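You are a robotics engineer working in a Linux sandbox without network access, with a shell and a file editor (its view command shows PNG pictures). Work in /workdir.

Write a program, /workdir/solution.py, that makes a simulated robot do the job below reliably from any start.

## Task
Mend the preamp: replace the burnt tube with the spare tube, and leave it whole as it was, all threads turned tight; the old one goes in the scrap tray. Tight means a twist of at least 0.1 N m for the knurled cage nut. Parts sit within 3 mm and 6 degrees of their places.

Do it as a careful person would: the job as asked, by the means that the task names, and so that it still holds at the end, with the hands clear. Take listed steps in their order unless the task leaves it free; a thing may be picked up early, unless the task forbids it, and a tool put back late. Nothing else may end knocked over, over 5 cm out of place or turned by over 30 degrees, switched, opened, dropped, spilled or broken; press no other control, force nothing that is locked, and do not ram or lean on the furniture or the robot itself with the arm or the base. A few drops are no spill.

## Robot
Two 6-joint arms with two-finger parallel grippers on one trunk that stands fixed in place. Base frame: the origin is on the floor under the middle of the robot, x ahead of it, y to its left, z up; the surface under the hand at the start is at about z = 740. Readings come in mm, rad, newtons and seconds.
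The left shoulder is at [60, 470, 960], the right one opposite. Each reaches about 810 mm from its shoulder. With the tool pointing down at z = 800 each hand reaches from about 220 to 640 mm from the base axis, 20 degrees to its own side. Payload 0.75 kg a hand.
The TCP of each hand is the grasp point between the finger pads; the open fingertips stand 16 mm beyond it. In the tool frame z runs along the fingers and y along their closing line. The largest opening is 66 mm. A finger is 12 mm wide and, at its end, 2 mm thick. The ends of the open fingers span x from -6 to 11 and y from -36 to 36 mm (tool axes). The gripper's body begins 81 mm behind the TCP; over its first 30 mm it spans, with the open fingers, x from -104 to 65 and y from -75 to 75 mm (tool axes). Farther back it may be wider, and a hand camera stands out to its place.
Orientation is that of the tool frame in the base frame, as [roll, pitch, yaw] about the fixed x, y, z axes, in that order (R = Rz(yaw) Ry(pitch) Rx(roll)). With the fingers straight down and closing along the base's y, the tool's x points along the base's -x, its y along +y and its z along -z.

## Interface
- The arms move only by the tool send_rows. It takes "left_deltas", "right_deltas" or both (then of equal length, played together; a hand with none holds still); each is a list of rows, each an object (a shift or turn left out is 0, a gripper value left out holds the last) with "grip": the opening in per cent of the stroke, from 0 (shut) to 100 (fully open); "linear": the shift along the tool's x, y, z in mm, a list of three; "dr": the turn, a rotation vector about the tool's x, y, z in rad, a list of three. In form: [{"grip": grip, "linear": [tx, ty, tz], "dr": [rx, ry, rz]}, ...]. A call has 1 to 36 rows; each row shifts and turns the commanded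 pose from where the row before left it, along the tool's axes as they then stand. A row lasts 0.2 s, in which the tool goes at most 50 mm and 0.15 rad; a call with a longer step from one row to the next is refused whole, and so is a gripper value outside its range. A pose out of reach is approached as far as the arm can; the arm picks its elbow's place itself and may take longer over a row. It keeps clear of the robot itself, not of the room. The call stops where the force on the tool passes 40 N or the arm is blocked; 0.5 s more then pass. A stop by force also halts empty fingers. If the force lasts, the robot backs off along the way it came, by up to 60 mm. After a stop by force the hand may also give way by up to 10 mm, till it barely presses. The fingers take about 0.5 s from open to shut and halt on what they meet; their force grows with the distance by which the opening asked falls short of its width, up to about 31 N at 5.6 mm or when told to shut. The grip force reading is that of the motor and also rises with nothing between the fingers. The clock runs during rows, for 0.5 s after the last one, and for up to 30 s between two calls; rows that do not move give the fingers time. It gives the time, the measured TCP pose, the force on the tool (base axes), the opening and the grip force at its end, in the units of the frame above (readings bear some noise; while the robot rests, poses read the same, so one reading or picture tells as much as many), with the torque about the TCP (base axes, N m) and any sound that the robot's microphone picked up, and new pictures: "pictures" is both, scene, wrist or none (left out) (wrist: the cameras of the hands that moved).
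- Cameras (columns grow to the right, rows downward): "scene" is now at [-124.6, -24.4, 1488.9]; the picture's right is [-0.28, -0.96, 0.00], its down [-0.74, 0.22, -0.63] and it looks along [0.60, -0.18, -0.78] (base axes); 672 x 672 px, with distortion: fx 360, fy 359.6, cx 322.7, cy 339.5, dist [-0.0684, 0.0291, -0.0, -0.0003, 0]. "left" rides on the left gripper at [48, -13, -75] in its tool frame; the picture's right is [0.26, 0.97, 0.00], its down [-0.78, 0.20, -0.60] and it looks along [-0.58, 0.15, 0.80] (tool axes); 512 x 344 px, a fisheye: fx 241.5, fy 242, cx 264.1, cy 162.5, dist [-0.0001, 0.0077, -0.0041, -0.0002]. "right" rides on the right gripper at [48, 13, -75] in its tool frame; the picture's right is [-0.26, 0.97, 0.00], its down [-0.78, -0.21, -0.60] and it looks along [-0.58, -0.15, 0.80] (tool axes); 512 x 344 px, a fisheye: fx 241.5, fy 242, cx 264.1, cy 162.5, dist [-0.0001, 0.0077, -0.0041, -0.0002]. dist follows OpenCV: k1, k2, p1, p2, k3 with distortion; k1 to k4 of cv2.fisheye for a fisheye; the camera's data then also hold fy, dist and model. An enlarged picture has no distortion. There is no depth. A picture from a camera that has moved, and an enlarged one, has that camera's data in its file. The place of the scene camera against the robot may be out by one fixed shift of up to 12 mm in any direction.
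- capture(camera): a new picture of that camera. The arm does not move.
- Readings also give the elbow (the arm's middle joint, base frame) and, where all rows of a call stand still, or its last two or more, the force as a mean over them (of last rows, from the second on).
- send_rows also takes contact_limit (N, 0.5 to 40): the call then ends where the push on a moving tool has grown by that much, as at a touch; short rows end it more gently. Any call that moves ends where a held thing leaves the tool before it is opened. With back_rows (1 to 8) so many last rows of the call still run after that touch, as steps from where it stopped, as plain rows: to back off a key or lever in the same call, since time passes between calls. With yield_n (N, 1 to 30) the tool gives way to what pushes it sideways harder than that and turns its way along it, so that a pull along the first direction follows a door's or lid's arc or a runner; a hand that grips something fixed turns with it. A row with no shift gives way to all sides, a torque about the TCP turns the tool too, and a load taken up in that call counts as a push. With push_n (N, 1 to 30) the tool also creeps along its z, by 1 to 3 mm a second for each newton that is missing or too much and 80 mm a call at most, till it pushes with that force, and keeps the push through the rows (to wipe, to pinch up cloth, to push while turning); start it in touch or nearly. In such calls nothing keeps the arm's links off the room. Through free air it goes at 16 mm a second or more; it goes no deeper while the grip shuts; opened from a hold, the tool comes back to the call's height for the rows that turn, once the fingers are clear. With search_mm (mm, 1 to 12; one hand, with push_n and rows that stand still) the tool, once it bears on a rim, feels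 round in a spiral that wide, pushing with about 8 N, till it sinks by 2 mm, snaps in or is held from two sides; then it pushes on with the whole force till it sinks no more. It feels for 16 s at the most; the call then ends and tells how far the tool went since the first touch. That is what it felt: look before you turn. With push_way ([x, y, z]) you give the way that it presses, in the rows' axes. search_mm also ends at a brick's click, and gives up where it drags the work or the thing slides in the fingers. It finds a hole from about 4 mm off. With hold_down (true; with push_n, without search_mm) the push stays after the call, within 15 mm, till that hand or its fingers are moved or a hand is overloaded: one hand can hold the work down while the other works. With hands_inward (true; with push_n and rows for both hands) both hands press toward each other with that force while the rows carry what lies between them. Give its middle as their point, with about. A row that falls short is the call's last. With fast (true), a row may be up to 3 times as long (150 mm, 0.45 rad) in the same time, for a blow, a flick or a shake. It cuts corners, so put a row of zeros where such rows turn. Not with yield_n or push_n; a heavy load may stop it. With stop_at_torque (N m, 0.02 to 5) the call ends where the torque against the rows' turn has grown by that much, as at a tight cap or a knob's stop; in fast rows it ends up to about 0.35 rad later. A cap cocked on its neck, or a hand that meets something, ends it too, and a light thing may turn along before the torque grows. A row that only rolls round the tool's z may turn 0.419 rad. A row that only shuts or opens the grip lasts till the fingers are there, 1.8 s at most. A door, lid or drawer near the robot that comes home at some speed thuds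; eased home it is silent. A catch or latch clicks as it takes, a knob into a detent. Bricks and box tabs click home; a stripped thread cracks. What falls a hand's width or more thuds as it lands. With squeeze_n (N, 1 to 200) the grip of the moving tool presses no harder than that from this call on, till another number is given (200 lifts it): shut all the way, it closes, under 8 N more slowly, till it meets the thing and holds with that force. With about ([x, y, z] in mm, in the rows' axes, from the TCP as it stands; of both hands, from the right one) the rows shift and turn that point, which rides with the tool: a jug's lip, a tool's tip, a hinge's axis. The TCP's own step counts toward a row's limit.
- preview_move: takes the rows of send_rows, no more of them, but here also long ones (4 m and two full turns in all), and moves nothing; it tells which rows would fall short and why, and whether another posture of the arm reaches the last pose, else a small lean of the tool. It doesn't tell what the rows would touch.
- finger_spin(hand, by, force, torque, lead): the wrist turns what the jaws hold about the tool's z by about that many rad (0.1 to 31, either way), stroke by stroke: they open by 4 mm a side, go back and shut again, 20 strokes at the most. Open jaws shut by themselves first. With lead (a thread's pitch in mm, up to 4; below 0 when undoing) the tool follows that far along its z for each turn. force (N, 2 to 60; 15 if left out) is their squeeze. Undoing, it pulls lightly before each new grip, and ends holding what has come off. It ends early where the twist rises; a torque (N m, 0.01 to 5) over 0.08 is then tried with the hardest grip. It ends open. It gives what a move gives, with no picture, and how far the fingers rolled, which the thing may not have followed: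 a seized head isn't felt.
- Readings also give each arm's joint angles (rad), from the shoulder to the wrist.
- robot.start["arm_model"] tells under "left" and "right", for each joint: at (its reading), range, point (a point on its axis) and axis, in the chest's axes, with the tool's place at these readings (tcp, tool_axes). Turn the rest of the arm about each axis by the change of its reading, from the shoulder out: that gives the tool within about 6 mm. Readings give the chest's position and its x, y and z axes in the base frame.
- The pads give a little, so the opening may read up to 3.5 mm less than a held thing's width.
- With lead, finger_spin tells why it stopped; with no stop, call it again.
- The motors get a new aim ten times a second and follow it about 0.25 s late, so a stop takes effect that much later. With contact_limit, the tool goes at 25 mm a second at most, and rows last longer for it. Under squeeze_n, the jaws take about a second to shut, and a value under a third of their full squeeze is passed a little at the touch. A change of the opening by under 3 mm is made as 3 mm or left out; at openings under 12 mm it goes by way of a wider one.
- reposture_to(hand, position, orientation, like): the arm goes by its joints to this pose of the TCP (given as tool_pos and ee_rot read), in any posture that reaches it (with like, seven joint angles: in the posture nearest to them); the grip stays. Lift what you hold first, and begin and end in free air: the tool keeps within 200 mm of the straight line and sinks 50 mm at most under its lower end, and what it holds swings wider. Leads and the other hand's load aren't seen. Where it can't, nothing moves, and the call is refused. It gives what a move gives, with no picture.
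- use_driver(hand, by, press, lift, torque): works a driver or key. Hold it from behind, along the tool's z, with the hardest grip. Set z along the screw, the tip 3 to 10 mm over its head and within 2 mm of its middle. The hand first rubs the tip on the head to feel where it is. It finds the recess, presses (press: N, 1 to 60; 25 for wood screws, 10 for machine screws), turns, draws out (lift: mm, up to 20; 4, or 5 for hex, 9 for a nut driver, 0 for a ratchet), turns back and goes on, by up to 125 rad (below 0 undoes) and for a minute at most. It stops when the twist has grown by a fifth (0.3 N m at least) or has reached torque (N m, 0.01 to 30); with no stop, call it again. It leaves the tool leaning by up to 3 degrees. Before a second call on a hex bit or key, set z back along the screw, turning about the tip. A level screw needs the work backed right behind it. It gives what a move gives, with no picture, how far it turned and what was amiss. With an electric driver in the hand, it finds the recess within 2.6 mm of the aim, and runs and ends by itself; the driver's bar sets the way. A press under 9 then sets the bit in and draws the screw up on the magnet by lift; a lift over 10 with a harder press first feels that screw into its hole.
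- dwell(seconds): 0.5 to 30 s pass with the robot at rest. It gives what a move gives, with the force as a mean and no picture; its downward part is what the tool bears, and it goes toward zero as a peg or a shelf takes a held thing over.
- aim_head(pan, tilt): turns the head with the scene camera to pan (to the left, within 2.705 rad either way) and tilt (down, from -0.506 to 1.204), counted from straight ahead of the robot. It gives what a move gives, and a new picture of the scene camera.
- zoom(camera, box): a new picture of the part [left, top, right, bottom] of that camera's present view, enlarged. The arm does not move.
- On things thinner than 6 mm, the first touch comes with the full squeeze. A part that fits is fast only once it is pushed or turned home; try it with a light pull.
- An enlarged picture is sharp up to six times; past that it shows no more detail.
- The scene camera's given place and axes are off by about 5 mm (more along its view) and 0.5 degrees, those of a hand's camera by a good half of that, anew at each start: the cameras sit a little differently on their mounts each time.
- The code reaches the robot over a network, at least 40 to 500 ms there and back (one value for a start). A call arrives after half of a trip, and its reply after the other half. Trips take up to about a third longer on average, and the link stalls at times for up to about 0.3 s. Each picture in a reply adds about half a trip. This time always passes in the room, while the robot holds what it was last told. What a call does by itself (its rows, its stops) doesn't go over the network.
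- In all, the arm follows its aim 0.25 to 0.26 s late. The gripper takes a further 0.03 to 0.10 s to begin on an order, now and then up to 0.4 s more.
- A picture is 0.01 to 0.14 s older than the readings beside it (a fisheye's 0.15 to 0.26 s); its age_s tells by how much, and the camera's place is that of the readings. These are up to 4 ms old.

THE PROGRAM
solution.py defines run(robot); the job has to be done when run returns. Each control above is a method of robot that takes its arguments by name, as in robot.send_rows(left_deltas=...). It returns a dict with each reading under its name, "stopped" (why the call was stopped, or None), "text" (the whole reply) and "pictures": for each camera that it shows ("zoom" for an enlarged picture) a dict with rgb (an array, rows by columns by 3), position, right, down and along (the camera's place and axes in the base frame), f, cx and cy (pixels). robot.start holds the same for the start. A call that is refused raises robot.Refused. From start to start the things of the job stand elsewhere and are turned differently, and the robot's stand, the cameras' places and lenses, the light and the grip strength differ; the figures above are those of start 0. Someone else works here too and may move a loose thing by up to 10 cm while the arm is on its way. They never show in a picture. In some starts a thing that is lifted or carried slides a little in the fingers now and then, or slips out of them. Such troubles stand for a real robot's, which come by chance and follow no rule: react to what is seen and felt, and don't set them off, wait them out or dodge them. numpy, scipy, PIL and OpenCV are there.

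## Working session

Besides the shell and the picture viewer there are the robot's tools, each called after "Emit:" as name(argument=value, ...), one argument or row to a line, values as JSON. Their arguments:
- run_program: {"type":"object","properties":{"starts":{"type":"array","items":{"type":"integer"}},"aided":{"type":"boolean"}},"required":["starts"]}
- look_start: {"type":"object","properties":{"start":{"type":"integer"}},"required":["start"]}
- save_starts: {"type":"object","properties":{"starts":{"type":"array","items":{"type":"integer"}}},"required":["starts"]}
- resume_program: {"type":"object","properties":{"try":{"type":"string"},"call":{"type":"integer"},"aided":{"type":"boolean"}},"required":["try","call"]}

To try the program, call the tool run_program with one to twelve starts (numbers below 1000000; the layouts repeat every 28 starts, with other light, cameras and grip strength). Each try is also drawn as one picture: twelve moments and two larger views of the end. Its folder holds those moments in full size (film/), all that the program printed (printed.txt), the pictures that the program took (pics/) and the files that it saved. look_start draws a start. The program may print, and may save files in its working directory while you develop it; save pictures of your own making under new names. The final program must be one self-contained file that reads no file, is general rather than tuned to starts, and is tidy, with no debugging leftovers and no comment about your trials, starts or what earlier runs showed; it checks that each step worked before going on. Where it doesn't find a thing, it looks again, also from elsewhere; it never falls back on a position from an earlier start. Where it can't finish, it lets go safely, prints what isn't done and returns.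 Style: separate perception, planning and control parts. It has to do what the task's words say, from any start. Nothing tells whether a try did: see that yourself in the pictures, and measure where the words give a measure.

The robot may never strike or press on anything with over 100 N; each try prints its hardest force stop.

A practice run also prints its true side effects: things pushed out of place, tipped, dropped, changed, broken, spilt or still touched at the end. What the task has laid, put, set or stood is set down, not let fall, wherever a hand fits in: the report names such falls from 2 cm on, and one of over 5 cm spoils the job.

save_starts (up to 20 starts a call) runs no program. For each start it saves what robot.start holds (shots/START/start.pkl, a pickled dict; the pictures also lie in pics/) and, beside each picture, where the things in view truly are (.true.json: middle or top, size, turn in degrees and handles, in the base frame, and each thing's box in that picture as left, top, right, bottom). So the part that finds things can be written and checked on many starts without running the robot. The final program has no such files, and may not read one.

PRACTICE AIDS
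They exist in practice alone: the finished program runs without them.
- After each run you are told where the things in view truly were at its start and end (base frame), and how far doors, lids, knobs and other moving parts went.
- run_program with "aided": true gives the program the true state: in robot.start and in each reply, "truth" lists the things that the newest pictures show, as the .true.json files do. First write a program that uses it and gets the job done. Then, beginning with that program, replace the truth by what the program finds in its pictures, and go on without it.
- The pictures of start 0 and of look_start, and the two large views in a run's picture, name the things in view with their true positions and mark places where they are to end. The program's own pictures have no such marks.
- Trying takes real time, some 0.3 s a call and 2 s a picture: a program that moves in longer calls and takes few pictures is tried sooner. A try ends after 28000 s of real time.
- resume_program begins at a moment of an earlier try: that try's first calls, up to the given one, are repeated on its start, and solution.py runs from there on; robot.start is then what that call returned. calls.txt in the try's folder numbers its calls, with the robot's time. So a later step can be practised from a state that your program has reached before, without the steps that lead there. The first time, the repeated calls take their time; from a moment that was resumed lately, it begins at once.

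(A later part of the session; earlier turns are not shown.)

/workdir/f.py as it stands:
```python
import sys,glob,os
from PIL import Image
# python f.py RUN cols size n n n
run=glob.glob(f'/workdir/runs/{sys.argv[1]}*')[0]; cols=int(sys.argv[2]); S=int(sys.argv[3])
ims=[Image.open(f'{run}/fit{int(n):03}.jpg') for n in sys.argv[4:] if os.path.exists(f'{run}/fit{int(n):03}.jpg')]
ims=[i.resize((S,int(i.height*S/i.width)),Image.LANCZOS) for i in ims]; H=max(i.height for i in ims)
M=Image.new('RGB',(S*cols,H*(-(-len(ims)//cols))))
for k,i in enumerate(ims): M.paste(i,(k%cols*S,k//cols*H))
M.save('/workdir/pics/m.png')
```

View /workdir/pics/m.png

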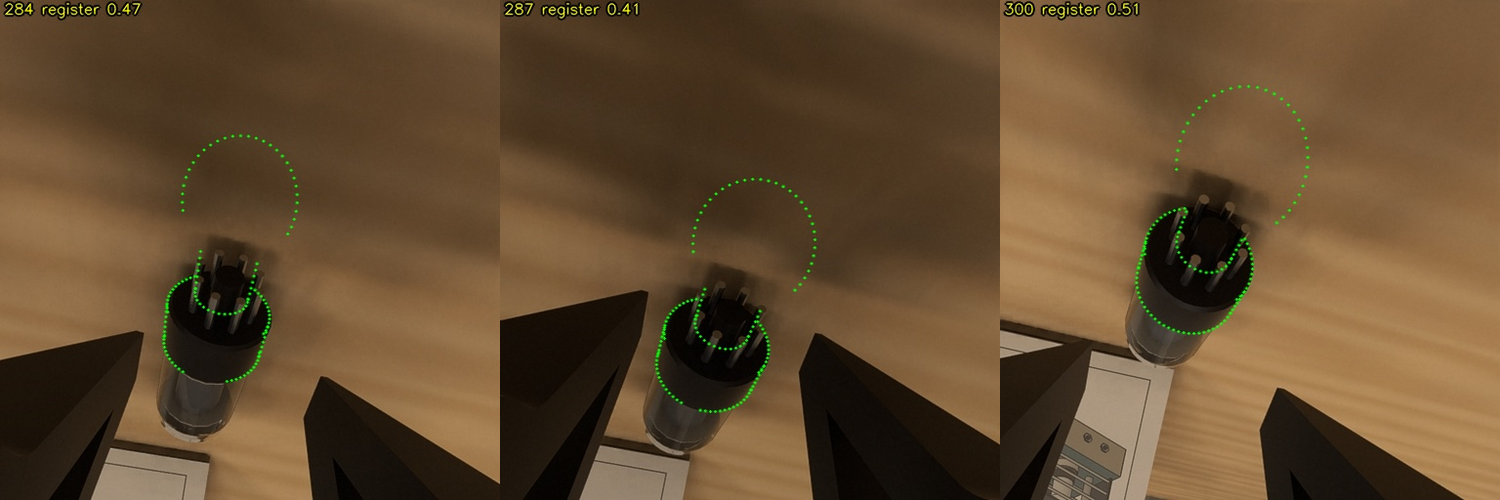

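```bash
cd /workdir; sed -n 1,16p runs/044_start88/log.txt | cut -c1-200; python f.py 044_start88 3 500 11 12 13; cat src/ba_vision.py
```

```text
===== orient
CHECKPOINT 002 call 2 t 0.0
  #3 t4 go left [ 250.  550. 1080.] miss [-0.5  0.4 -1. ] [-0.3  0.4  0.2] q [-0.39 -0.51  1.97 -0.    1.66 -0.4 ]
  #4 t8 go right [ 250. -550. 1080.] miss [ 1.2 -2.2 -2.9] [0.1 0.4 0.1] q [-0.39 -0.52  1.97  0.    1.67 -0.39]
   fit#8 find_preamp n=1036 s=0.76 [ 1.6 -3.7 -3.3] [-0.2  0.4  0.2]
  #8 t10 find_preamp True [397.16  59.96 740.  ] yaw 0.22 offset [-9.84 -0.04  0.  ] fix [-5.1 -2.2 -0.7] [ 0.2 -0.4 -0. ]
  #9 t10 find_leaflet 
   fit#11 lay_by_picture n=152 s=0.75 [ 4.3 -2.2  0.6] [-0.8 -0.  -1.6]
  #11 t10 search scrap tray True 
   fit#12 lay_by_picture n=163 s=0.84 [ 3.6 -1.5 -0.3] [ 0.  -0.4  2. ]
  #12 t10 search tube stand True 
   fit#13 lay_by_picture n=76 s=0.60 [-11.6   0.3  -1.2] [ 0.   0.3 -3.3]
   fit#13 lay_by_picture n=68 s=0.39 [ 9.5 -1.5  0.5] [ 0.  -0.4  0.6]
  #13 t10 search spare tube True [spare tube: est-true [-36.7   3.3  -0.4] tilt 92.5/93 yaw 176.7/82.0 true [543.0, 279.0, 754.0]]
  #14 t16 go left [371. 480. 870.] miss [ 1.9 -1.5 -1.7] [-0.   0.  -0.2] q [-0.03  0.3   1.87 -0.01  1.39 -0.02]
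   fit#20 find_mount n=112 s=0.99 [-3.   1.9  2.1] [ 0.1 -0.1 -0.1]

# ======================================================================
# Perception: cameras, solid models and edge fitting
# ======================================================================


class View:
    """One picture with its lens and its pose in the base frame."""

    def __init__(self, picture, finest=np.inf):
        """finest is the longest focal length (pixels) that is of use; a finer picture is scaled down to it."""
        scale = min(1.0, finest / picture["f"])
        self.rgb = cv2.resize(np.asarray(picture["rgb"]), None, fx=scale, fy=scale, interpolation=cv2.INTER_AREA)
        self.height, self.width = self.rgb.shape[:2]
        self.frame = pose(picture["position"], from_axes([picture["right"], picture["down"], picture["along"]]))
        self.focal = scale * np.array([picture["f"], picture.get("fy", picture["f"])])
        self.centre = scale * (np.array([picture["cx"], picture["cy"]]) + 0.5) - 0.5
        self.fisheye = picture.get("model") == "fisheye"
        self.dist = np.zeros(5)
        given = np.asarray(picture.get("dist", []), float)
        self.dist[:len(given)] = given
        self.tones = cv2.GaussianBlur(np.sqrt(self.rgb.astype(np.float32) / 255), (0, 0), 0.7)

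    @property
    def eye(self):
        return self.frame[:3, 3]

    def _gain(self, square):
        k = self.dist
        if self.fisheye:
            return 1 + square * (k[0] + square * (k[1] + square * (k[2] + square * k[3])))
        return 1 + square * (k[0] + square * (k[1] + square * k[4]))

    def _skew(self, plane):
        x, y = plane[..., 0], plane[..., 1]
        p, q = self.dist[2:4]
        square = x * x + y * y
        return np.stack([2 * p * x * y + q * (square + 2 * x * x),
                         2 * q * x * y + p * (square + 2 * y * y)], -1)

    def project(self, points):
        local = carry(inv(self.frame), points)
        if self.fisheye:
            radius = np.linalg.norm(local[..., :2], axis=-1, keepdims=True) + 1e-9
            angle = np.minimum(np.arctan2(radius, local[..., 2:]), 1.7)
            plane = local[..., :2] / radius * angle * self._gain(angle ** 2)
        else:
            plane = np.clip(local[..., :2] / np.maximum(local[..., 2:], 1e-3), -4, 4)
            plane = plane * self._gain((plane ** 2).sum(-1, keepdims=True)) + self._skew(plane)
        return plane * self.focal + self.centre

    def rays(self, pixels):
        seen = (np.asarray(pixels, float) - self.centre) / self.focal
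        plane = seen
        for _ in range(6):
            skew = 0 if self.fisheye else self._skew(plane)
            plane = (seen - skew) / self._gain((plane ** 2).sum(-1, keepdims=True))
        if self.fisheye:
            angle = np.linalg.norm(plane, axis=-1, keepdims=True) + 1e-9
            local = np.concatenate([plane / angle * np.sin(angle), np.cos(angle)], -1)
        else:
            local = unit(np.concatenate([plane, np.ones_like(plane[..., :1])], -1))
        return local @ self.frame[:3, :3].T

    def on_level(self, pixels, height):
        rays = self.rays(pixels)
        return self.eye + rays * (height - self.eye[2]) / rays[..., 2:]

    def shows(self, pixels, margin=4):
        pixels = np.asarray(pixels)
        inside = ((pixels > margin) & (pixels < np.array([self.width, self.height]) - 1 - margin)).all(-1)
        if self.fisheye:
            inside &= np.linalg.norm(pixels - [self.width / 2, self.height / 2], axis=-1) < 0.48 * self.width
        return inside

    def box_round(self, points, margin, least):
        """A square of the picture, for enlarging, that holds the points; None where it would be too large."""
        pixels = self.project(points)
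        low, high = pixels.min(0), pixels.max(0)
        half = max((high - low).max() / 2 + margin, least / 2)
        if half > 0.4 * self.height:
            return None
        middle = np.clip((low + high) / 2, half, np.array([self.width, self.height]) - half)
        return [int(edge) for edge in (*(middle - half), *(middle + half))]

    def sample(self, pixels, image=None):
        pixels = np.asarray(pixels, np.float32)
        return cv2.remap(self.tones if image is None else image, pixels[..., 0], pixels[..., 1],
                         cv2.INTER_LINEAR, borderMode=cv2.BORDER_REPLICATE)


def tone(red, green, blue):
    return np.sqrt(np.array([red, green, blue]) / 255)


UNKNOWN = np.full(3, np.nan)
SHINY = np.full(3, -1.0)


class Box:
    def __init__(self, xs, ys, zs, colour, fillet=0.0, weight=1.0):
        self.low, self.high = self.bounds = np.sort(np.array([xs, ys, zs], float)).T
        self.colour, self.fillet, self.weight = colour, fillet, weight

    def hit(self, eye, rays):
        first, second = (self.low - eye) / rays, (self.high - eye) / rays
        near, far = np.minimum(first, second).max(1), np.maximum(first, second).min(1)
        return np.where((near < far) & (near > 0), near, np.inf)

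    def distance(self, points):
        return _outside(np.maximum(self.low - points, points - self.high))

    def surface(self):
        points = lattice(*zip(self.low, self.high), 16)
        return points[self.distance(points) > -0.1]

    def edges(self, eye, spacing):
        low, high = self.low + self.fillet, self.high - self.fillet
        points, ways = [], []
        for axis in range(3):
            count = int((high[axis] - low[axis] - 2) / spacing) + 1
            steps = low[axis] + (high[axis] - low[axis]) * (np.arange(count) + 1) / (count + 1)
            for first in (low, high):
                for second in (low, high):
                    line = np.empty((count, 3))
                    line[:, axis] = steps
                    line[:, axis - 1], line[:, axis - 2] = first[axis - 1], second[axis - 2]
                    points.append(line)
                    ways.append(np.tile(np.eye(3)[axis], (count, 1)))
        return _rounded(np.vstack(points), np.vstack(ways), eye, (low + high) / 2, self.fillet)


class Cylinder:
    """Upright in its part's frame."""

    def __init__(self, x, y, radius, zs, colour, fillet=0.0, weight=1.0):
        self.middle, self.radius, self.zs = np.array([x, y], float), radius, zs
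        self.bounds = np.array([(x - radius, y - radius, zs[0]), (x + radius, y + radius, zs[1])])
        self.colour, self.fillet, self.weight = colour, fillet, weight

    def hit(self, eye, rays):
        offset = eye[:2] - self.middle
        a, b = (rays[:, :2] ** 2).sum(1) + 1e-12, rays[:, :2] @ offset
        square = b * b - a * (offset @ offset - self.radius ** 2)
        root = np.sqrt(np.maximum(square, 0))
        first, second = (self.zs[0] - eye[2]) / rays[:, 2], (self.zs[1] - eye[2]) / rays[:, 2]
        near = np.maximum((-b - root) / a, np.minimum(first, second))
        far = np.minimum((-b + root) / a, np.maximum(first, second))
        return np.where((square > 0) & (near < far) & (near > 0), near, np.inf)

    def distance(self, points):
        radial = np.linalg.norm(points[..., :2] - self.middle, axis=-1) - self.radius
        return _outside(np.stack([radial, np.maximum(self.zs[0] - points[..., 2], points[..., 2] - self.zs[1])], -1))

    def surface(self):
        return np.vstack([circle(self.radius, z, *self.middle) for z in lattice(0, 0, self.zs, 18)[:, 2]])

    def edges(self, eye, spacing):
        radius, low, high = self.radius - self.fillet, self.zs[0] + self.fillet, self.zs[1] - self.fillet
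        around = angles(max(10, int(8 * self.radius / spacing)))
        ring = np.c_[np.cos(around), np.sin(around), 0 * around]
        axis = np.r_[self.middle, 0]
        points = [axis + ring * radius + Z * level for level in (low, high)]
        ways = [np.cross(Z, ring)] * 2
        offset = eye[:2] - self.middle
        count = int((high - low) / spacing)
        if norm(offset) > 1.2 * self.radius and count:
            levels = low + (high - low) * (np.arange(count) + 0.5) / count
            for sign in (-1, 1):
                angle = np.arctan2(offset[1], offset[0]) + sign * np.arccos(self.radius / norm(offset))
                points.append(axis + radius * np.array([np.cos(angle), np.sin(angle), 0]) + np.outer(levels, Z))
                ways.append(np.tile(Z, (count, 1)))
        return _rounded(np.vstack(points), np.vstack(ways), eye, axis + Z * (low + high) / 2, self.fillet)


class Dome:
    """A ball on its part's upright axis, of which the outline of the upper half shows."""

    fillet, weight = 0.0, 1.0

    def __init__(self, z, radius, colour):
        self.middle, self.radius, self.colour = Z * z, radius, colour

    def hit(self, eye, rays):
        along = rays @ (self.middle - eye)
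        square = along ** 2 - norm(self.middle - eye) ** 2 + self.radius ** 2
        return np.where((square > 0) & (along > 0), along - np.sqrt(np.maximum(square, 0)), np.inf)

    def edges(self, eye, spacing):
        sight, sine = unit(eye - self.middle), self.radius / norm(eye - self.middle)
        around = Rotation.from_rotvec(np.outer(angles(int(7 * self.radius / spacing)), sight))
        outward = around.apply(unit(np.cross(sight, X + 0.3 * Y)))
        points = self.middle + self.radius * (sine * sight + np.sqrt(1 - sine ** 2) * outward)
        upper = points[:, 2] > self.middle[2] - 4
        return points[upper], np.cross(sight, outward)[upper], outward[upper]


class Hull:
    """A convex body; the ridges, pairs of corner numbers, are the edges that may be fitted."""

    fillet = 0.0

    def __init__(self, corners, colour=UNKNOWN, ridges=()):
        self.corners, self.colour, self.ridges = np.array(corners, float), colour, ridges
        self.bounds, self.weight = self.corners, 1.0 if ridges else 0.0
        self.planes = np.unique(ConvexHull(self.corners).equations.round(6), axis=0)

    def hit(self, eye, rays):
        slope = rays @ self.planes[:, :3].T
        reach = -(self.planes[:, :3] @ eye + self.planes[:, 3]) / np.where(slope == 0, 1e-12, slope)
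        near, far = np.where(slope < 0, reach, -np.inf).max(1), np.where(slope < 0, np.inf, reach).min(1)
        return np.where((near < far) & (far > 0), np.maximum(near, 0), np.inf)

    def distance(self, points):
        return (points @ self.planes[:, :3].T + self.planes[:, 3]).max(-1)

    def edges(self, eye, spacing):
        points, ways = [], []
        for ridge in self.ridges:
            start, end = self.corners[list(ridge)]
            count = int(norm(end - start) / spacing) + 1
            points.append(start + np.outer((np.arange(count) + 1) / (count + 1), end - start))
            ways.append(np.tile(unit(end - start), (count, 1)))
        return _rounded(np.vstack(points), np.vstack(ways), eye, self.corners.mean(0), 0.0)


def _outside(excess):
    """The signed distance from a body, given by how far points exceed it along each of its axes."""
    return np.linalg.norm(np.maximum(excess, 0), axis=-1) + np.minimum(excess.max(-1), 0)


def _rounded(points, ways, eye, middle, fillet):
    """Edge points moved out to where a rounded edge shows its outline."""
    outward = unit(np.cross(ways, points - eye))
    outward *= np.sign(((points - middle) * outward).sum(1, keepdims=True) + 1e-9)
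    return points + outward * fillet, ways, outward


def cast(eye, rays, scene):
    """Depth and nominal colour of what each ray meets; scene is a list of (solids, pose)."""
    depth, colour = np.full(len(rays), np.inf), np.tile(WOOD, (len(rays), 1))
    for solids, frame in scene:
        local_eye, local_rays = carry(inv(frame), eye), rays @ frame[:3, :3] + 1e-12
        for solid in solids:
            reach = solid.hit(local_eye, local_rays)
            nearer = reach < depth
            depth[nearer], colour[nearer] = reach[nearer], solid.colour
    return depth, colour


def visible_edges(view, bodies, others):
    """Points, directions, expected colour steps (zero: any step) and weights of the bodies' visible edges."""
    found = []
    for solids, frame in bodies:
        eye = carry(inv(frame), view.eye)
        spacing = float(np.clip(6 * norm(eye) / view.focal[0], 1.5, 4.0))
        for solid in solids:
            if solid.weight:
                points, ways, outward = solid.edges(eye, spacing)
                found.append(np.c_[carry(frame, points), ways @ frame[:3, :3].T, outward @ frame[:3, :3].T,
                                   np.tile([solid.fillet, solid.weight], (len(points), 1))])
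    found = np.vstack(found)
    found = found[view.shows(view.project(found[:, :3]))]
    points, ways, outward, fillet, weight = found[:, :3], found[:, 3:6], found[:, 6:9], found[:, 9], found[:, 10]
    distance = np.linalg.norm(points - view.eye, axis=1)
    aside = (np.maximum(1.3 * distance / view.focal[0], 0.3) + 0.5 * fillet)[:, None]
    scene = list(bodies) + list(others)
    inner_depth, inner = cast(view.eye, unit(points - outward * aside - view.eye), scene)
    outer_depth, outer = cast(view.eye, unit(points + outward * aside - view.eye), scene)
    slack = 2 + 5 * aside[:, 0]
    keep = (np.abs(inner_depth - distance) < slack + 4) & (outer_depth > distance - slack)
    shiny = (inner[:, 0] < 0) & (outer[:, 0] >= 0)
    steps = np.where(shiny[:, None] | (outer[:, :1] < 0), 0, np.nan_to_num(outer - inner))
    keep &= shiny | (np.linalg.norm(steps, axis=1) > 0.12)
    keep &= np.abs((unit(points - view.eye) * ways).sum(1)) < 0.96
    return points[keep], outward[keep], ways[keep], steps[keep], weight[keep]


class Fit:
    """The motion about a pivot that brings a model onto the picture, and how well it lies there."""

    def __init__(self, twist, pivot, covariance, count, support):
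        self.twist, self.motion, self.covariance = twist, twist_pose(twist, pivot), covariance
        self.count, self.support, self.merit = count, support, support * count ** 0.3

    def holds(self, support=0.5, count=12):
        return self.support >= support and self.count >= count


def agreement(change, steps):
    """How much of each change of colour goes the way of the expected step."""
    size = np.linalg.norm(change, axis=-1) + 1e-6
    along = np.where(steps.any(-1), np.maximum((change * unit(steps)).sum(-1), 0), 0.9 * size)
    return along * (along / size) ** 2


def edge_responses(view, points, outward, ways, steps, reach):
    """For each edge point, how well the picture shows its colour step at offsets across the edge."""
    pixels = view.project(points)
    along = unit(view.project(points + 0.1 * ways) - pixels)
    across = along[:, ::-1] * [1, -1]
    across *= np.sign(((view.project(points + 0.1 * outward) - pixels) * across).sum(1, keepdims=True))
    offsets = np.arange(-reach - 1, reach + 1.25, 0.5)
    lines = pixels[:, None] + offsets[None, :, None] * across[:, None]
    profile = sum(view.sample(lines + side * along[:, None]) for side in (-1, 0, 1)) / 3
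    change = profile[:, 4:] - profile[:, :-4]
    response = agreement(change, steps[:, None])
    return pixels, across, offsets[2:-2], response


def edge_peaks(offsets, response, count=3):
    """The strongest local maxima of each response: their offsets and strengths (0 to 1)."""
    before, here, after = response[:, :-2], response[:, 1:-1], response[:, 2:]
    height = np.where((here >= before) & (here > after), here, 0)
    place = offsets[1:-1] + 0.25 * (before - after) / np.minimum(before - 2 * here + after, -1e-9)
    best = np.argsort(-height, axis=1)[:, :count]
    height, place = np.take_along_axis(height, best, 1), np.take_along_axis(place, best, 1)
    strength = height ** 2 / (height ** 2 + 0.04 ** 2) * height / (height[:, :1] + 1e-9) ** 0.5 / (height + 1e-9) ** 0.5
    return np.where(height > 0, place, 0), strength


def fit_edges(view, bodies, others, pivot, spread, reaches=(8, 5, 3), start=None):
    """Moves the bodies together till their edges lie on those of the picture.

    spread is the prior: standard deviations (or a covariance) of shift and turn about pivot.
    """
    spread = np.asarray(spread, float)
    covariance = spread if spread.ndim == 2 else np.diag(spread ** 2)
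    prior = np.linalg.inv(covariance)
    twist = np.zeros(6) if start is None else np.r_[carry(start, pivot) - pivot, rotvec(start[:3, :3])]
    for reach in reaches:
        moved = [(solids, twist_pose(twist, pivot) @ frame) for solids, frame in bodies]
        points, outward, ways, steps, weight = visible_edges(view, moved, others)
        if len(points) < 6:
            return Fit(np.zeros(6), pivot, covariance, len(points), 0.0)
        pixels, across, offsets, response = edge_responses(view, points, outward, ways, steps, reach)
        place, strength = edge_peaks(offsets, response)
        slope = np.stack([((view.project(points + 0.01 * axis) - pixels) * across).sum(1) * 100
                          for axis in np.eye(3)], 1)
        jacobian = np.c_[slope, np.cross(points - pivot - twist[:3], slope)]
        worth = 0.5 / (1 + len(points) / 120)
        step = np.zeros(6)
        for width in np.geomspace(0.6 * reach, max(0.7, 0.2 * reach), 8):
            miss = place - (jacobian @ step)[:, None]
            belief = strength * np.exp(-0.5 * (miss / width) ** 2)
            belief /= belief.sum(1, keepdims=True) + 0.15
            share = belief.sum(1)
            goal = (belief * place).sum(1) / (share + 1e-9)
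            trust = worth * share * weight
            information = jacobian.T @ (jacobian * trust[:, None]) + prior
            step = np.linalg.solve(information, jacobian.T @ (trust * goal) - prior @ twist)
        twist = twist + step
    support = float(np.average((strength * (np.abs(miss) < 1.3)).max(1), weights=weight))
    return Fit(twist, pivot, np.linalg.inv(information), len(points), support)


def best_motion(view, bodies, others, motions, stride):
    """That one of many motions which lays the bodies' edges best on the picture, judged at a grain of stride pixels."""
    points, outward, _, steps, weight = visible_edges(view, bodies, others)
    if len(points) < 6:
        return np.eye(4)
    chosen = slice(None, None, 1 + len(points) // 260)
    points, outward, steps, weight = points[chosen], outward[chosen], steps[chosen], weight[chosen]
    across = unit(view.project(points + 0.1 * outward) - view.project(points)) * stride
    soft, scores = cv2.GaussianBlur(view.tones, (0, 0), 0.5 * stride), []
    for batch in np.array_split(motions, 1 + len(motions) // 1000):
        pixels = view.project(points @ batch[:, :3, :3].transpose(0, 2, 1) + batch[:, None, :3, 3])
        response = agreement(view.sample(pixels + across, soft) - view.sample(pixels - across, soft), steps)
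        scores.append((response ** 2 / (response ** 2 + 0.07 ** 2) * weight).sum(1))
    return motions[np.concatenate(scores).argmax()]


def search_picture(view, bodies, others, pivot, reach, rolls=(0.0,), stride=2.0):
    """The turn about the camera that lays the bodies best on the picture, within reach pixels."""
    sight = unit(pivot - view.eye)
    first = unit(np.cross(sight, view.frame[:3, 1]))
    aside = patch((-reach, reach), (-reach, reach), 0, stride) @ [first, np.cross(sight, first), sight] / view.focal[0]
    return best_motion(view, bodies, others, np.vstack([motions_about(view.eye, 0, aside) @ twist_pose(
        np.r_[0, 0, 0, sight * roll], view.eye) for roll in rolls]), stride)


def search_level(view, bodies, others, pivot, reach, turn):
    """The level shift (within reach mm) and turn (within turn rad) that lay the bodies best on the picture."""
    step = max(1.2, reach / 12)
    shifts = patch((-reach, reach), (-reach, reach), 0, step)
    motions = [motions_about(pivot, shifts, np.tile(Z * yaw, (len(shifts), 1))) for yaw in lattice(0, 0, (-turn, turn), 0.045)[:, 2]]
    return best_motion(view, bodies, others, np.vstack(motions), max(1.5, 0.7 * step * view.focal[0] / norm(pivot - view.eye)))
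```

View /workdir/pics/m.png

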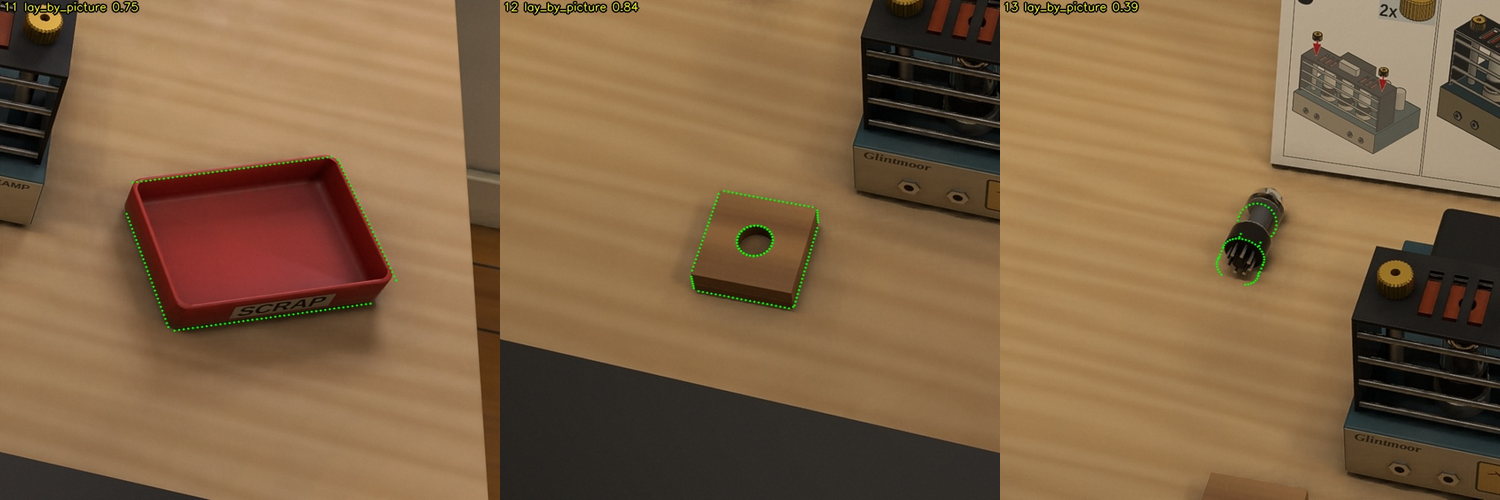

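```bash
cd /workdir; for s in 68 69 84 85 86 87 89 90 91 92 93; do echo "--- $s"; grep -nE "Setback|INJECT|send_rows: stopped" runs/044_start$s/log.txt | grep -v "torque grew" | sed 's/Setback while trying to //' | cut -c1-140 | head -24; done
```

```text
--- 68
131:INJECTED left nut 31
132:take the left nut off: the left nut has been dropped on purpose.
184:INJECTED clamp bar 42
185:take the clamp bar off: the clamp bar has been dropped on purpose.
202:take the left nut off: no hand can carry the left nut.
212:take the left nut off: no hand can carry the left nut.
221:take the left nut off: no hand can carry the left nut.
230:take the left nut off: no hand can carry the left nut.
239:take the left nut off: no hand can carry the left nut.
--- 69
77:INJECTED right nut 32
78:take the right nut off: the right nut has been dropped on purpose.
243:INJECTED tube 39
244:lay the burnt tube in the scrap tray: the tube has been dropped on purpose.
366:   #403 send_rows: stopped in row 3 (left hand): it sank and bears again, or is held from two sides; the commanded pose is now the measu
408:   #443 send_rows: stopped in row 3 (left hand): it sank and bears again, or is held from two sides; the commanded pose is now the measu
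807:screw the right nut tight: the right nut does not come tight.
938:   #1053 send_rows: stopped in row 4 (left hand): the force on the tool passed its limit at 40 N (the readings are from after the stop);
--- 84
106:INJECTED right nut 39
107:take the right nut off: the right nut has been dropped on purpose.
213:INJECTED cage 33
214:take the cage off: the cage has been dropped on purpose.
359:   #389 send_rows: stopped in row 3 (right hand): it sank and bears again, or is held from two sides; the commanded pose is now the meas
398:   #424 send_rows: stopped in row 3 (left hand): it sank and bears again, or is held from two sides; the commanded pose is now the measu
434:   #457 send_rows: stopped in row 5 (left hand): the held thing left the tool; the commanded pose is now the measured one []
435:fit the cage: the cage has slipped out of the fingers.
474:   #494 send_rows: stopped in row 3 (left hand): it sank and bears again, or is held from two sides; the commanded pose is now the measu
640:screw the right nut tight: the thread of the right nut does not take.
--- 85
226:INJECTED spare tube 39
227:fit the spare tube: the spare tube has been dropped on purpose.
352:INJECTED cage 48
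353:fit the cage: the cage has been dropped on purpose.
377:find where the cage fell: the cage was not found.
402:fit the cage: the cage was not found.
427:fit the cage: the cage was not found.
452:fit the cage: the cage was not found.
477:fit the cage: the cage was not found.
502:fit the cage: the cage was not found.
--- 86
87:INJECTED right nut 31
88:take the right nut off: the right nut has been dropped on purpose.
266:INJECTED right nut 34
267:take the right nut off: the right nut has been dropped on purpose.
401:INJECTED clamp bar 40
402:fit the clamp bar: the clamp bar has been dropped on purpose.
428:take the clamp bar off: the clamp bar is not where it was.
456:take the clamp bar off: the clamp bar is not where it was.
482:take the clamp bar off: the clamp bar is not where it was.
508:take the clamp bar off: the clamp bar is not where it was.
534:take the clamp bar off: the clamp bar is not where it was.
560:take the clamp bar off: the clamp bar is not where it was.
1016:screw the right nut tight: the right nut does not come tight.
--- 87
76:INJECTED right nut 31
77:take the right nut off: the right nut has been dropped on purpose.
304:INJECTED spare tube 38
305:fit the spare tube: the spare tube has been dropped on purpose.
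350:   #382 send_rows: stopped in row 3 (left hand): it sank and bears again, or is held from two sides; the commanded pose is now the measu
437:   #462 send_rows: stopped in row 3 (left hand): it sank and bears again, or is held from two sides; the commanded pose is now the measu
568:INJECTED right nut 43
569:screw the right nut tight: the right nut has been dropped on purpose.
708:screw the right nut tight: the thread of the right nut does not take.
795:screw the right nut tight: the thread of the right nut does not take.
863:screw the right nut tight: the thread of the right nut does not take.
939:screw the right nut tight: the thread of the right nut does not take.
984:screw the right nut tight: the right nut is not where it was.
--- 89
195:INJECTED tube 47
196:lay the burnt tube in the scrap tray: the tube has been dropped on purpose.
263:INJECTED tube 43
264:lay the burnt tube in the scrap tray: the tube has been dropped on purpose.
328:find where the tube fell: the tube was not found.
442:fit the spare tube: the spare tube is not where it was.
517:fit the spare tube: the spare tube was not found.
590:fit the spare tube: the spare tube was not found.
659:fit the spare tube: the spare tube was not found.
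732:fit the spare tube: the spare tube was not found.
807:fit the spare tube: the spare tube was not found.
--- 90
262:fit the clamp bar: the clamp bar is not where it was.
299:   #323 send_rows: stopped in row 3 (left hand): it sank and bears again, or is held from two sides; the commanded pose is now the measu
392:   #416 send_rows: stopped in row 3 (left hand): the force on the tool passed its limit at 40 N (the readings are from after the stop); 
--- 91
83:INJECTED right nut 31
84:take the right nut off: the right nut has been dropped on purpose.
236:INJECTED tube 42
237:lay the burnt tube in the scrap tray: the tube has been dropped on purpose.
343:fit the spare tube: the spare tube is not where it was.
379:fit the spare tube: the spare tube is not where it was.
406:fit the spare tube: the spare tube is not where it was.
433:fit the spare tube: the spare tube is not where it was.
460:fit the spare tube: the spare tube is not where it was.
487:fit the spare tube: the spare tube is not where it was.
--- 92
56:   #81 send_rows: stopped in row 14 (left hand): the force on the tool passed its limit at 40 N (the readings are from after the stop); t
89:INJECTED right nut 47
90:take the right nut off: the right nut has been dropped on purpose.
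167:INJECTED left nut 41
168:take the left nut off: the left nut has been dropped on purpose.
352:   #429 send_rows: stopped in row 3 (left hand): it sank and bears again, or is held from two sides; the commanded pose is now the measu
517:screw the left nut tight: the thread of the left nut does not take.
--- 93
473:   #559 send_rows: stopped in row 16 (left hand): the arm was blocked (hand on something outside); the commanded pose is now the measure
477:screw the right nut tight: the preamp is not where it was.
```

```bash
cd /workdir; sed -n 38,66p runs/044_start92/log.txt | grep -v "fit#" | cut -c1-170; echo; sed -n 378,400p runs/044_start90/log.txt | cut -c1-170; echo; sed -n 925,945p runs/044_start69/log.txt | cut -c1-170
```

```text
  #52 t86 settle [ 0.9 -0.4 -0.7] [-0.  -0.2  0.1]
  #53 t87 settle [ 0.5 -0.5 -0.8] [ 0.3  0.1 -0. ]
  #54 t88 clasp open 18.9 sq 28.4 [right nut: est-true [0.6 0.  0. ] tilt 0.0/0 yaw 0.4/-90.0 true [457.0, 22.0, 881.0]]
  #55 t92 roll 5.60 -> 2.79 open 18.1 T 0.05 pos [446.39  28.82 892.88]
  #56 t96 roll -5.59 -> -2.79 open 29.2 T 0.01 pos [444.07  29.25 892.44]
  #64 t106 settle [ 0.4 -0.4  0.9] [ 0.8  0.7 -0.1]
  #65 t107 clasp open 18.9 sq 27.3 [right nut: est-true [ 0.8  0.1 -0.1] tilt 0.0/0 yaw 0.8/-137.0 true [457.0, 22.0, 882.0]]
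  #66 t111 roll 5.60 -> 2.79 open 18.5 T 0.03 pos [446.69  28.97 892.26]
  #67 t115 roll -5.59 -> -2.79 open 29.2 T -0.02 pos [444.45  29.01 892.47]
  #72 t120 settle [ 0.3 -0.6  0.2] [0.2 0.2 0. ]
  #73 t122 clasp open 18.5 sq 28.1 [right nut: est-true [ 0.8  0.1 -0.2] tilt 0.0/0 yaw 1.0/-173.0 true [457.0, 22.0, 883.0]]
  #74 t125 roll 5.60 -> 2.79 open 18.1 T 0.00 pos [446.98  28.33 895.88]
  #75 t130 roll -5.59 -> -2.79 open 29.2 T -0.06 pos [448.19  24.61 900.6 ]
  #79 t134 settle [0.6 0.2 0.8] [-0.7 -0.6  0.1]
  #80 t135 clasp open 18.9 sq 28.1 [right nut: est-true [ 0.6 -0.2  0.7] tilt 0.0/0 yaw 0.8/88.0 true [457.0, 22.0, 883.0]]
   #81 send_rows: stopped in row 14 (left hand): the force on the tool passed its limit at 40 N (the readings are from after the stop); the commanded pose is now the meas
  #81 t139 roll 5.60 -> 1.53 open 19.2 T -0.06 pos [446.87  27.89 893.92]
  #82 t142 roll -4.33 -> -2.80 open 29.2 T -0.05 pos [447.6   27.38 897.64]
  #91 t153 settle [ 0.5 -1.8  2.3] [-0.7 -0.4  0.4]
  #92 t154 clasp open 18.5 sq 27.8 [right nut: est-true [ 1.  -0.3  0.4] tilt 0.0/0 yaw 1.1/-31.0 true [457.0, 22.0, 884.0]]
  #93 t158 roll 5.61 -> 2.79 open 18.1 T -0.01 pos [443.22  30.23 892.07]
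  #94 t162 roll -5.59 -> -2.79 open 29.2 T -0.01 pos [440.96  32.18 890.85]
  #103 t172 settle [ 0.7 -0.5 -0. ] [ 0.2  0.1 -0.1]
  #104 t174 clasp open 19.2 sq 28.5 [right nut: est-true [ 2.3 -0.8  0.2] tilt 0.0/0 yaw 0.3/-86.0 true [453.0, 23.0, 885.0]]

   fit#396 fitted n=54 s=0.72 [ 0.  -0.3 -1. ] [-0.5  0.1  0. ]
  #396 t627 measure_hold True open 18.4 [left nut: est-true [ 1.6 -1.1 -1.3] tilt 0.4/0 yaw -101.4/-108.0 true [376.0, 136.0, 792.0]]
  #398 t637 go left [457.  50. 928.] miss [-0.2 -0.2  1.8] [-0.6 -0.2  0.3] q [ 0.83  0.84  0.7  -0.05  1.53  2.8 ]
   fit#400 fitted n=51 s=0.88 [-0.1  0.  -0.3] [-0.8 -0.4 -0. ]
  #400 t638 measure_hold True open 18.4 [left nut: est-true [-1.5 -0.4 -0.2] tilt 5.4/5 yaw 115.0/109.0 true [458.0, 50.0, 915.0]]
   fit#401 register n=265 s=0.75 [-0.3 -0.1 -0.1] [-0.1  0.2  0.2]
  #402 t640 glide True miss [-0.9 -0.   2.5] [-0. -0.  0.] F [-3.4  3.   3. ]
   fit#404 fitted n=55 s=0.97 [-0.1  0.1 -0.1] [-0.4  0.1 -0. ]
  #404 t642 measure_hold True open 18.4 [left nut: est-true [-1.4 -0.5 -0.4] tilt 4.1/4 yaw 115.1/109.0 true [458.0, 50.0, 891.0]]
   fit#405 register n=226 s=0.71 [-0.1 -0.4  0.1] [-0.1  0.1 -0.1]
  #412 t650 settle [-0.6  0.9  0.7] [-0.2 -0.2 -0.1]
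  #413 t652 glide True miss [-2.9 -0.3 -3.9] [ 0.3  0.2 -0.3] F [ 5.7 -6.4  3.2]
  #414 t653 press [-0. -0. -5.] -> 0.5 open 18.4 F [ 18.  -17.7  18.1]
  #415 t659 roll -5.60 -> -2.79 open 18.1 T -0.06 pos [457.54  49.43 898.04]
   #416 send_rows: stopped in row 3 (left hand): the force on the tool passed its limit at 40 N (the readings are from after the stop); the commanded pose is now the meas
  #416 t660 press [0. 0. 3.] -> 14.1 open 18.1 F [-5.4  6.6  0.4]
  #417 t664 roll 5.58 -> 2.79 open 18.1 T 0.00 pos [459.79  47.   910.77]
  #418 t665 glide True miss [-1.1  0.1  2.6] [ 0.1 -0.2 -0.2] F [-20.7  22.6  -4.6]
   fit#420 fitted n=54 s=0.94 [-0.2  0.2 -0. ] [1.1 0.4 0. ]
  #420 t666 measure_hold True open 18.1 [left nut: est-true [-1.   0.3 -0.8] tilt 3.3/2 yaw 115.3/113.0 true [458.0, 49.0, 893.0]]
   fit#421 register n=234 s=0.69 [ 0.4  0.2 -0. ] [-0.1  0.1 -0.1]
  #421 t666 settle [-0.1  0.3 -0.4] [ 0.2  0.  -0.1]
  #422 t668 glide True miss [-0.7  0.8 -3.5] [0.4 0.4 0.2] F [ 4.5 -5.7  8.5]

  #1034 t1498 glide True miss [ 0.8 -0.7 -2.7] [ 0.1 -0.1 -0. ] F [ 1.5 -3.4  6.4]
  #1035 t1499 press [-0.  -0.  -6.5] -> 0.4 open 18.2 F [ 0.5 -1.2 13.2]
  #1036 t1505 roll -5.60 -> -2.79 open 17.9 T -0.02 pos [456.58  26.48 899.9 ]
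  #1037 t1506 press [0. 0. 3.] -> 19.2 open 17.9 F [-2.8  2.7 -7.6]
  #1038 t1510 roll 5.59 -> 2.79 open 17.9 T -0.01 pos [459.95  22.94 921.63]
  #1039 t1511 glide True miss [-1.4  0.7 -4. ] [ 0.4  0.3 -0.2] F [ 5.1 -4.3  5.2]
   fit#1041 fitted n=50 s=0.72 [-0.  -0.2 -0.1] [0.8 0.6 0. ]
  #1041 t1512 measure_hold True open 17.9 [right nut: est-true [ 0.1 -0.3 -0.3] tilt 7.5/6 yaw 112.0/3.0 true [454.0, 22.0, 897.0]]
   fit#1042 register n=162 s=0.83 [-0.   0.1 -0.2] [ 0.  0. -0.]
  #1049 t1519 settle [-1.2  2.1  2.7] [ 0.3 -0.3 -0.1]
  #1050 t1521 glide True miss [-0.4  0.6 -4. ] [ 0.4  0.3 -0. ] F [ 12.2 -15.9  -1.1]
  #1051 t1522 press [-0. -0. -8.] -> 3.2 open 18.2 F [ 8.6 -9.5 17.9]
  #1052 t1528 roll -5.60 -> -2.79 open 18.5 T 0.01 pos [457.07  25.35 895.82]
   #1053 send_rows: stopped in row 4 (left hand): the force on the tool passed its limit at 40 N (the readings are from after the stop); the commanded pose is now the mea
  #1053 t1530 press [0. 0. 3.] -> -0.1 open 18.5 F [-8.7 11.5 -4.4]
  #1054 t1531 press [0.  0.  4.5] -> 0.1 open 18.2 F [  6.   -7.8 -12.7]
  #1055 t1532 glide True miss [-0.4  0.3 -0.1] [0.1 0.7 0.2] F [-2.7 -0.1  4.9]
  #1056 t1535 roll 5.59 -> 2.79 open 29.4 T -0.01 pos [460.15  25.37 898.  ]
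   fit#1058 register n=259 s=0.86 [-0.2  0.1 -0.2] [-0.1 -0.  -0.2]
  #1062 t1541 settle [-0.5  0.6 -0.8] [-0.1  0.1  0.1]
  #1063 t1542 clasp open 18.2 sq 32.5 [right nut: est-true [ 0.2 -0.   0.1] tilt 0.0/0 yaw -1.2/42.0 true [453.0, 22.0, 886.0]]
```

```bash
cd /workdir; sed -n 245,275p runs/044_start90/log.txt | cut -c1-190
```

```text
  #275 t455 press [-0. -0. -8.] -> 1.1 open 25.3 F [ 2.4  4.8 17.5]
  #276 t456 press_home True [ 0.7  1.  -3.2] [-0.3  0.   0.8]
  #278 t459 glide True miss [ 0.5 -1.2  3.1] [ 0.8 -0.3 -0.2] F [ 5.4 14.8 -9.9]
   fit#280 register n=128 s=0.82 [-1.1  1.2  0.5] [-0.1 -0.1 -0.2]
   fit#280 measure_seat n=55 s=0.73 [ 0.9  0.2 -0.2] [-0.7  0.6  0. ]
  #280 t461 measure_seat [ 0.9  0.2 -0.2] [-0.7  0.6  0. ] [spare tube: est-true [-1.5  0.5  0.5] tilt 0.0/0 yaw 179.4/161.0 true [456.0, -39.0, 830.0]]
===== fit clamp bar
CHECKPOINT 280 call 280 t 460.6
   fit#282 lay_by_picture n=272 s=0.90 [2.2 3.5 0.4] [-0.4  0.4  0.4]
  #282 t461 search cage True [cage: est-true [ 1.4 -1.2  0.2] tilt 0.0/0 yaw 30.4/-59.0 true [618.0, 372.0, 790.0]]
  #282 t461 plan_carry clamp bar l 1.4: [319. 306. 754.] lean 40 az -90 camup e1.9 r-0.5 -> [456. -31. 877.] lean 40 az 89 camup e1.1 r0.6
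  #284 t471 go right [ 250. -550. 1080.] miss [ 2.1 -2.  -2.6] [ 0.5  0.8 -0.2] q [-0.34 -0.51  1.99 -0.09  1.66 -0.41]
  #285 t475 go left [319. 306. 809.] miss [2.7 0.8 0.3] [ 0.5 -0.4 -0.3] q [ 0.86  0.51  1.94 -0.49  1.3  -0.49]
   fit#287 lay_by_picture n=266 s=0.31 [ -0.2 -11.5   0.1] [-0.1 -0.2  0.2]
   fit#287 lay_by_picture n=266 s=0.32 [-2.1 -7.7  0.1] [-0.  -0.2  0. ]
   fit#287 register n=266 s=0.33 [-0.  -4.5  0. ] [-0.  -0.  -0.1]
  #287 t476 locate False [clamp bar: est-true [ 3.  92.5  0.5] tilt 0.0/0 yaw 179.9/90.0 true [315.0, 220.0, 744.0]]
Setback while trying to fit the clamp bar: the clamp bar is not where it was.
===== recover
CHECKPOINT 287 call 287 t 476.3
  #288 t481 go left [ 250.  550. 1080.] miss [-1.7  1.9 -2.6] [-0.6  0.5  0.3] q [-0.35 -0.49  1.98 -0.05  1.67 -0.4 ]
   fit#292 find_preamp n=930 s=0.67 [ 1.5  0.7 -0.3] [-0.   0.  -0.4]
  #292 t483 find_preamp True [457.52 -39.1  740.  ] yaw -0.38 offset [1.46 0.33 0.  ] fix [-5.6 -2.8  8. ] [ 0.2 -0.4 -0. ]
===== fit clamp bar
CHECKPOINT 292 call 292 t 483.4
   fit#294 lay_by_picture n=272 s=0.89 [2.2 1.4 1. ] [-0.4  0.3  0.4]
  #294 t483 search cage True [cage: est-true [ 1.4 -1.2  0.2] tilt 0.0/0 yaw 30.4/-59.0 true [618.0, 372.0, 790.0]]
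   fit#295 lay_by_picture n=309 s=0.85 [ 4.7  5.1 -1.2] [-0.1  1.  -0.3]
  #295 t483 search clamp bar True [clamp bar: est-true [ 1.1 -0.3  0.5] tilt 0.0/0 yaw 179.7/90.0 true [315.0, 220.0, 744.0]]
  #295 t483 plan_carry clamp bar l 1.6: [318. 213. 754.] lean 40 az -90 camup e1.6 r-0.4 -> [458. -32. 877.] lean 40 az 90 camup e1.0 r0.6
  #297 t492 go left [318. 213. 809.] miss [ 1.7 -0.2 -0.3] [ 0.4 -0.5 -0.3] q [ 0.99  0.68  1.6  -0.4   1.5  -0.48]
```

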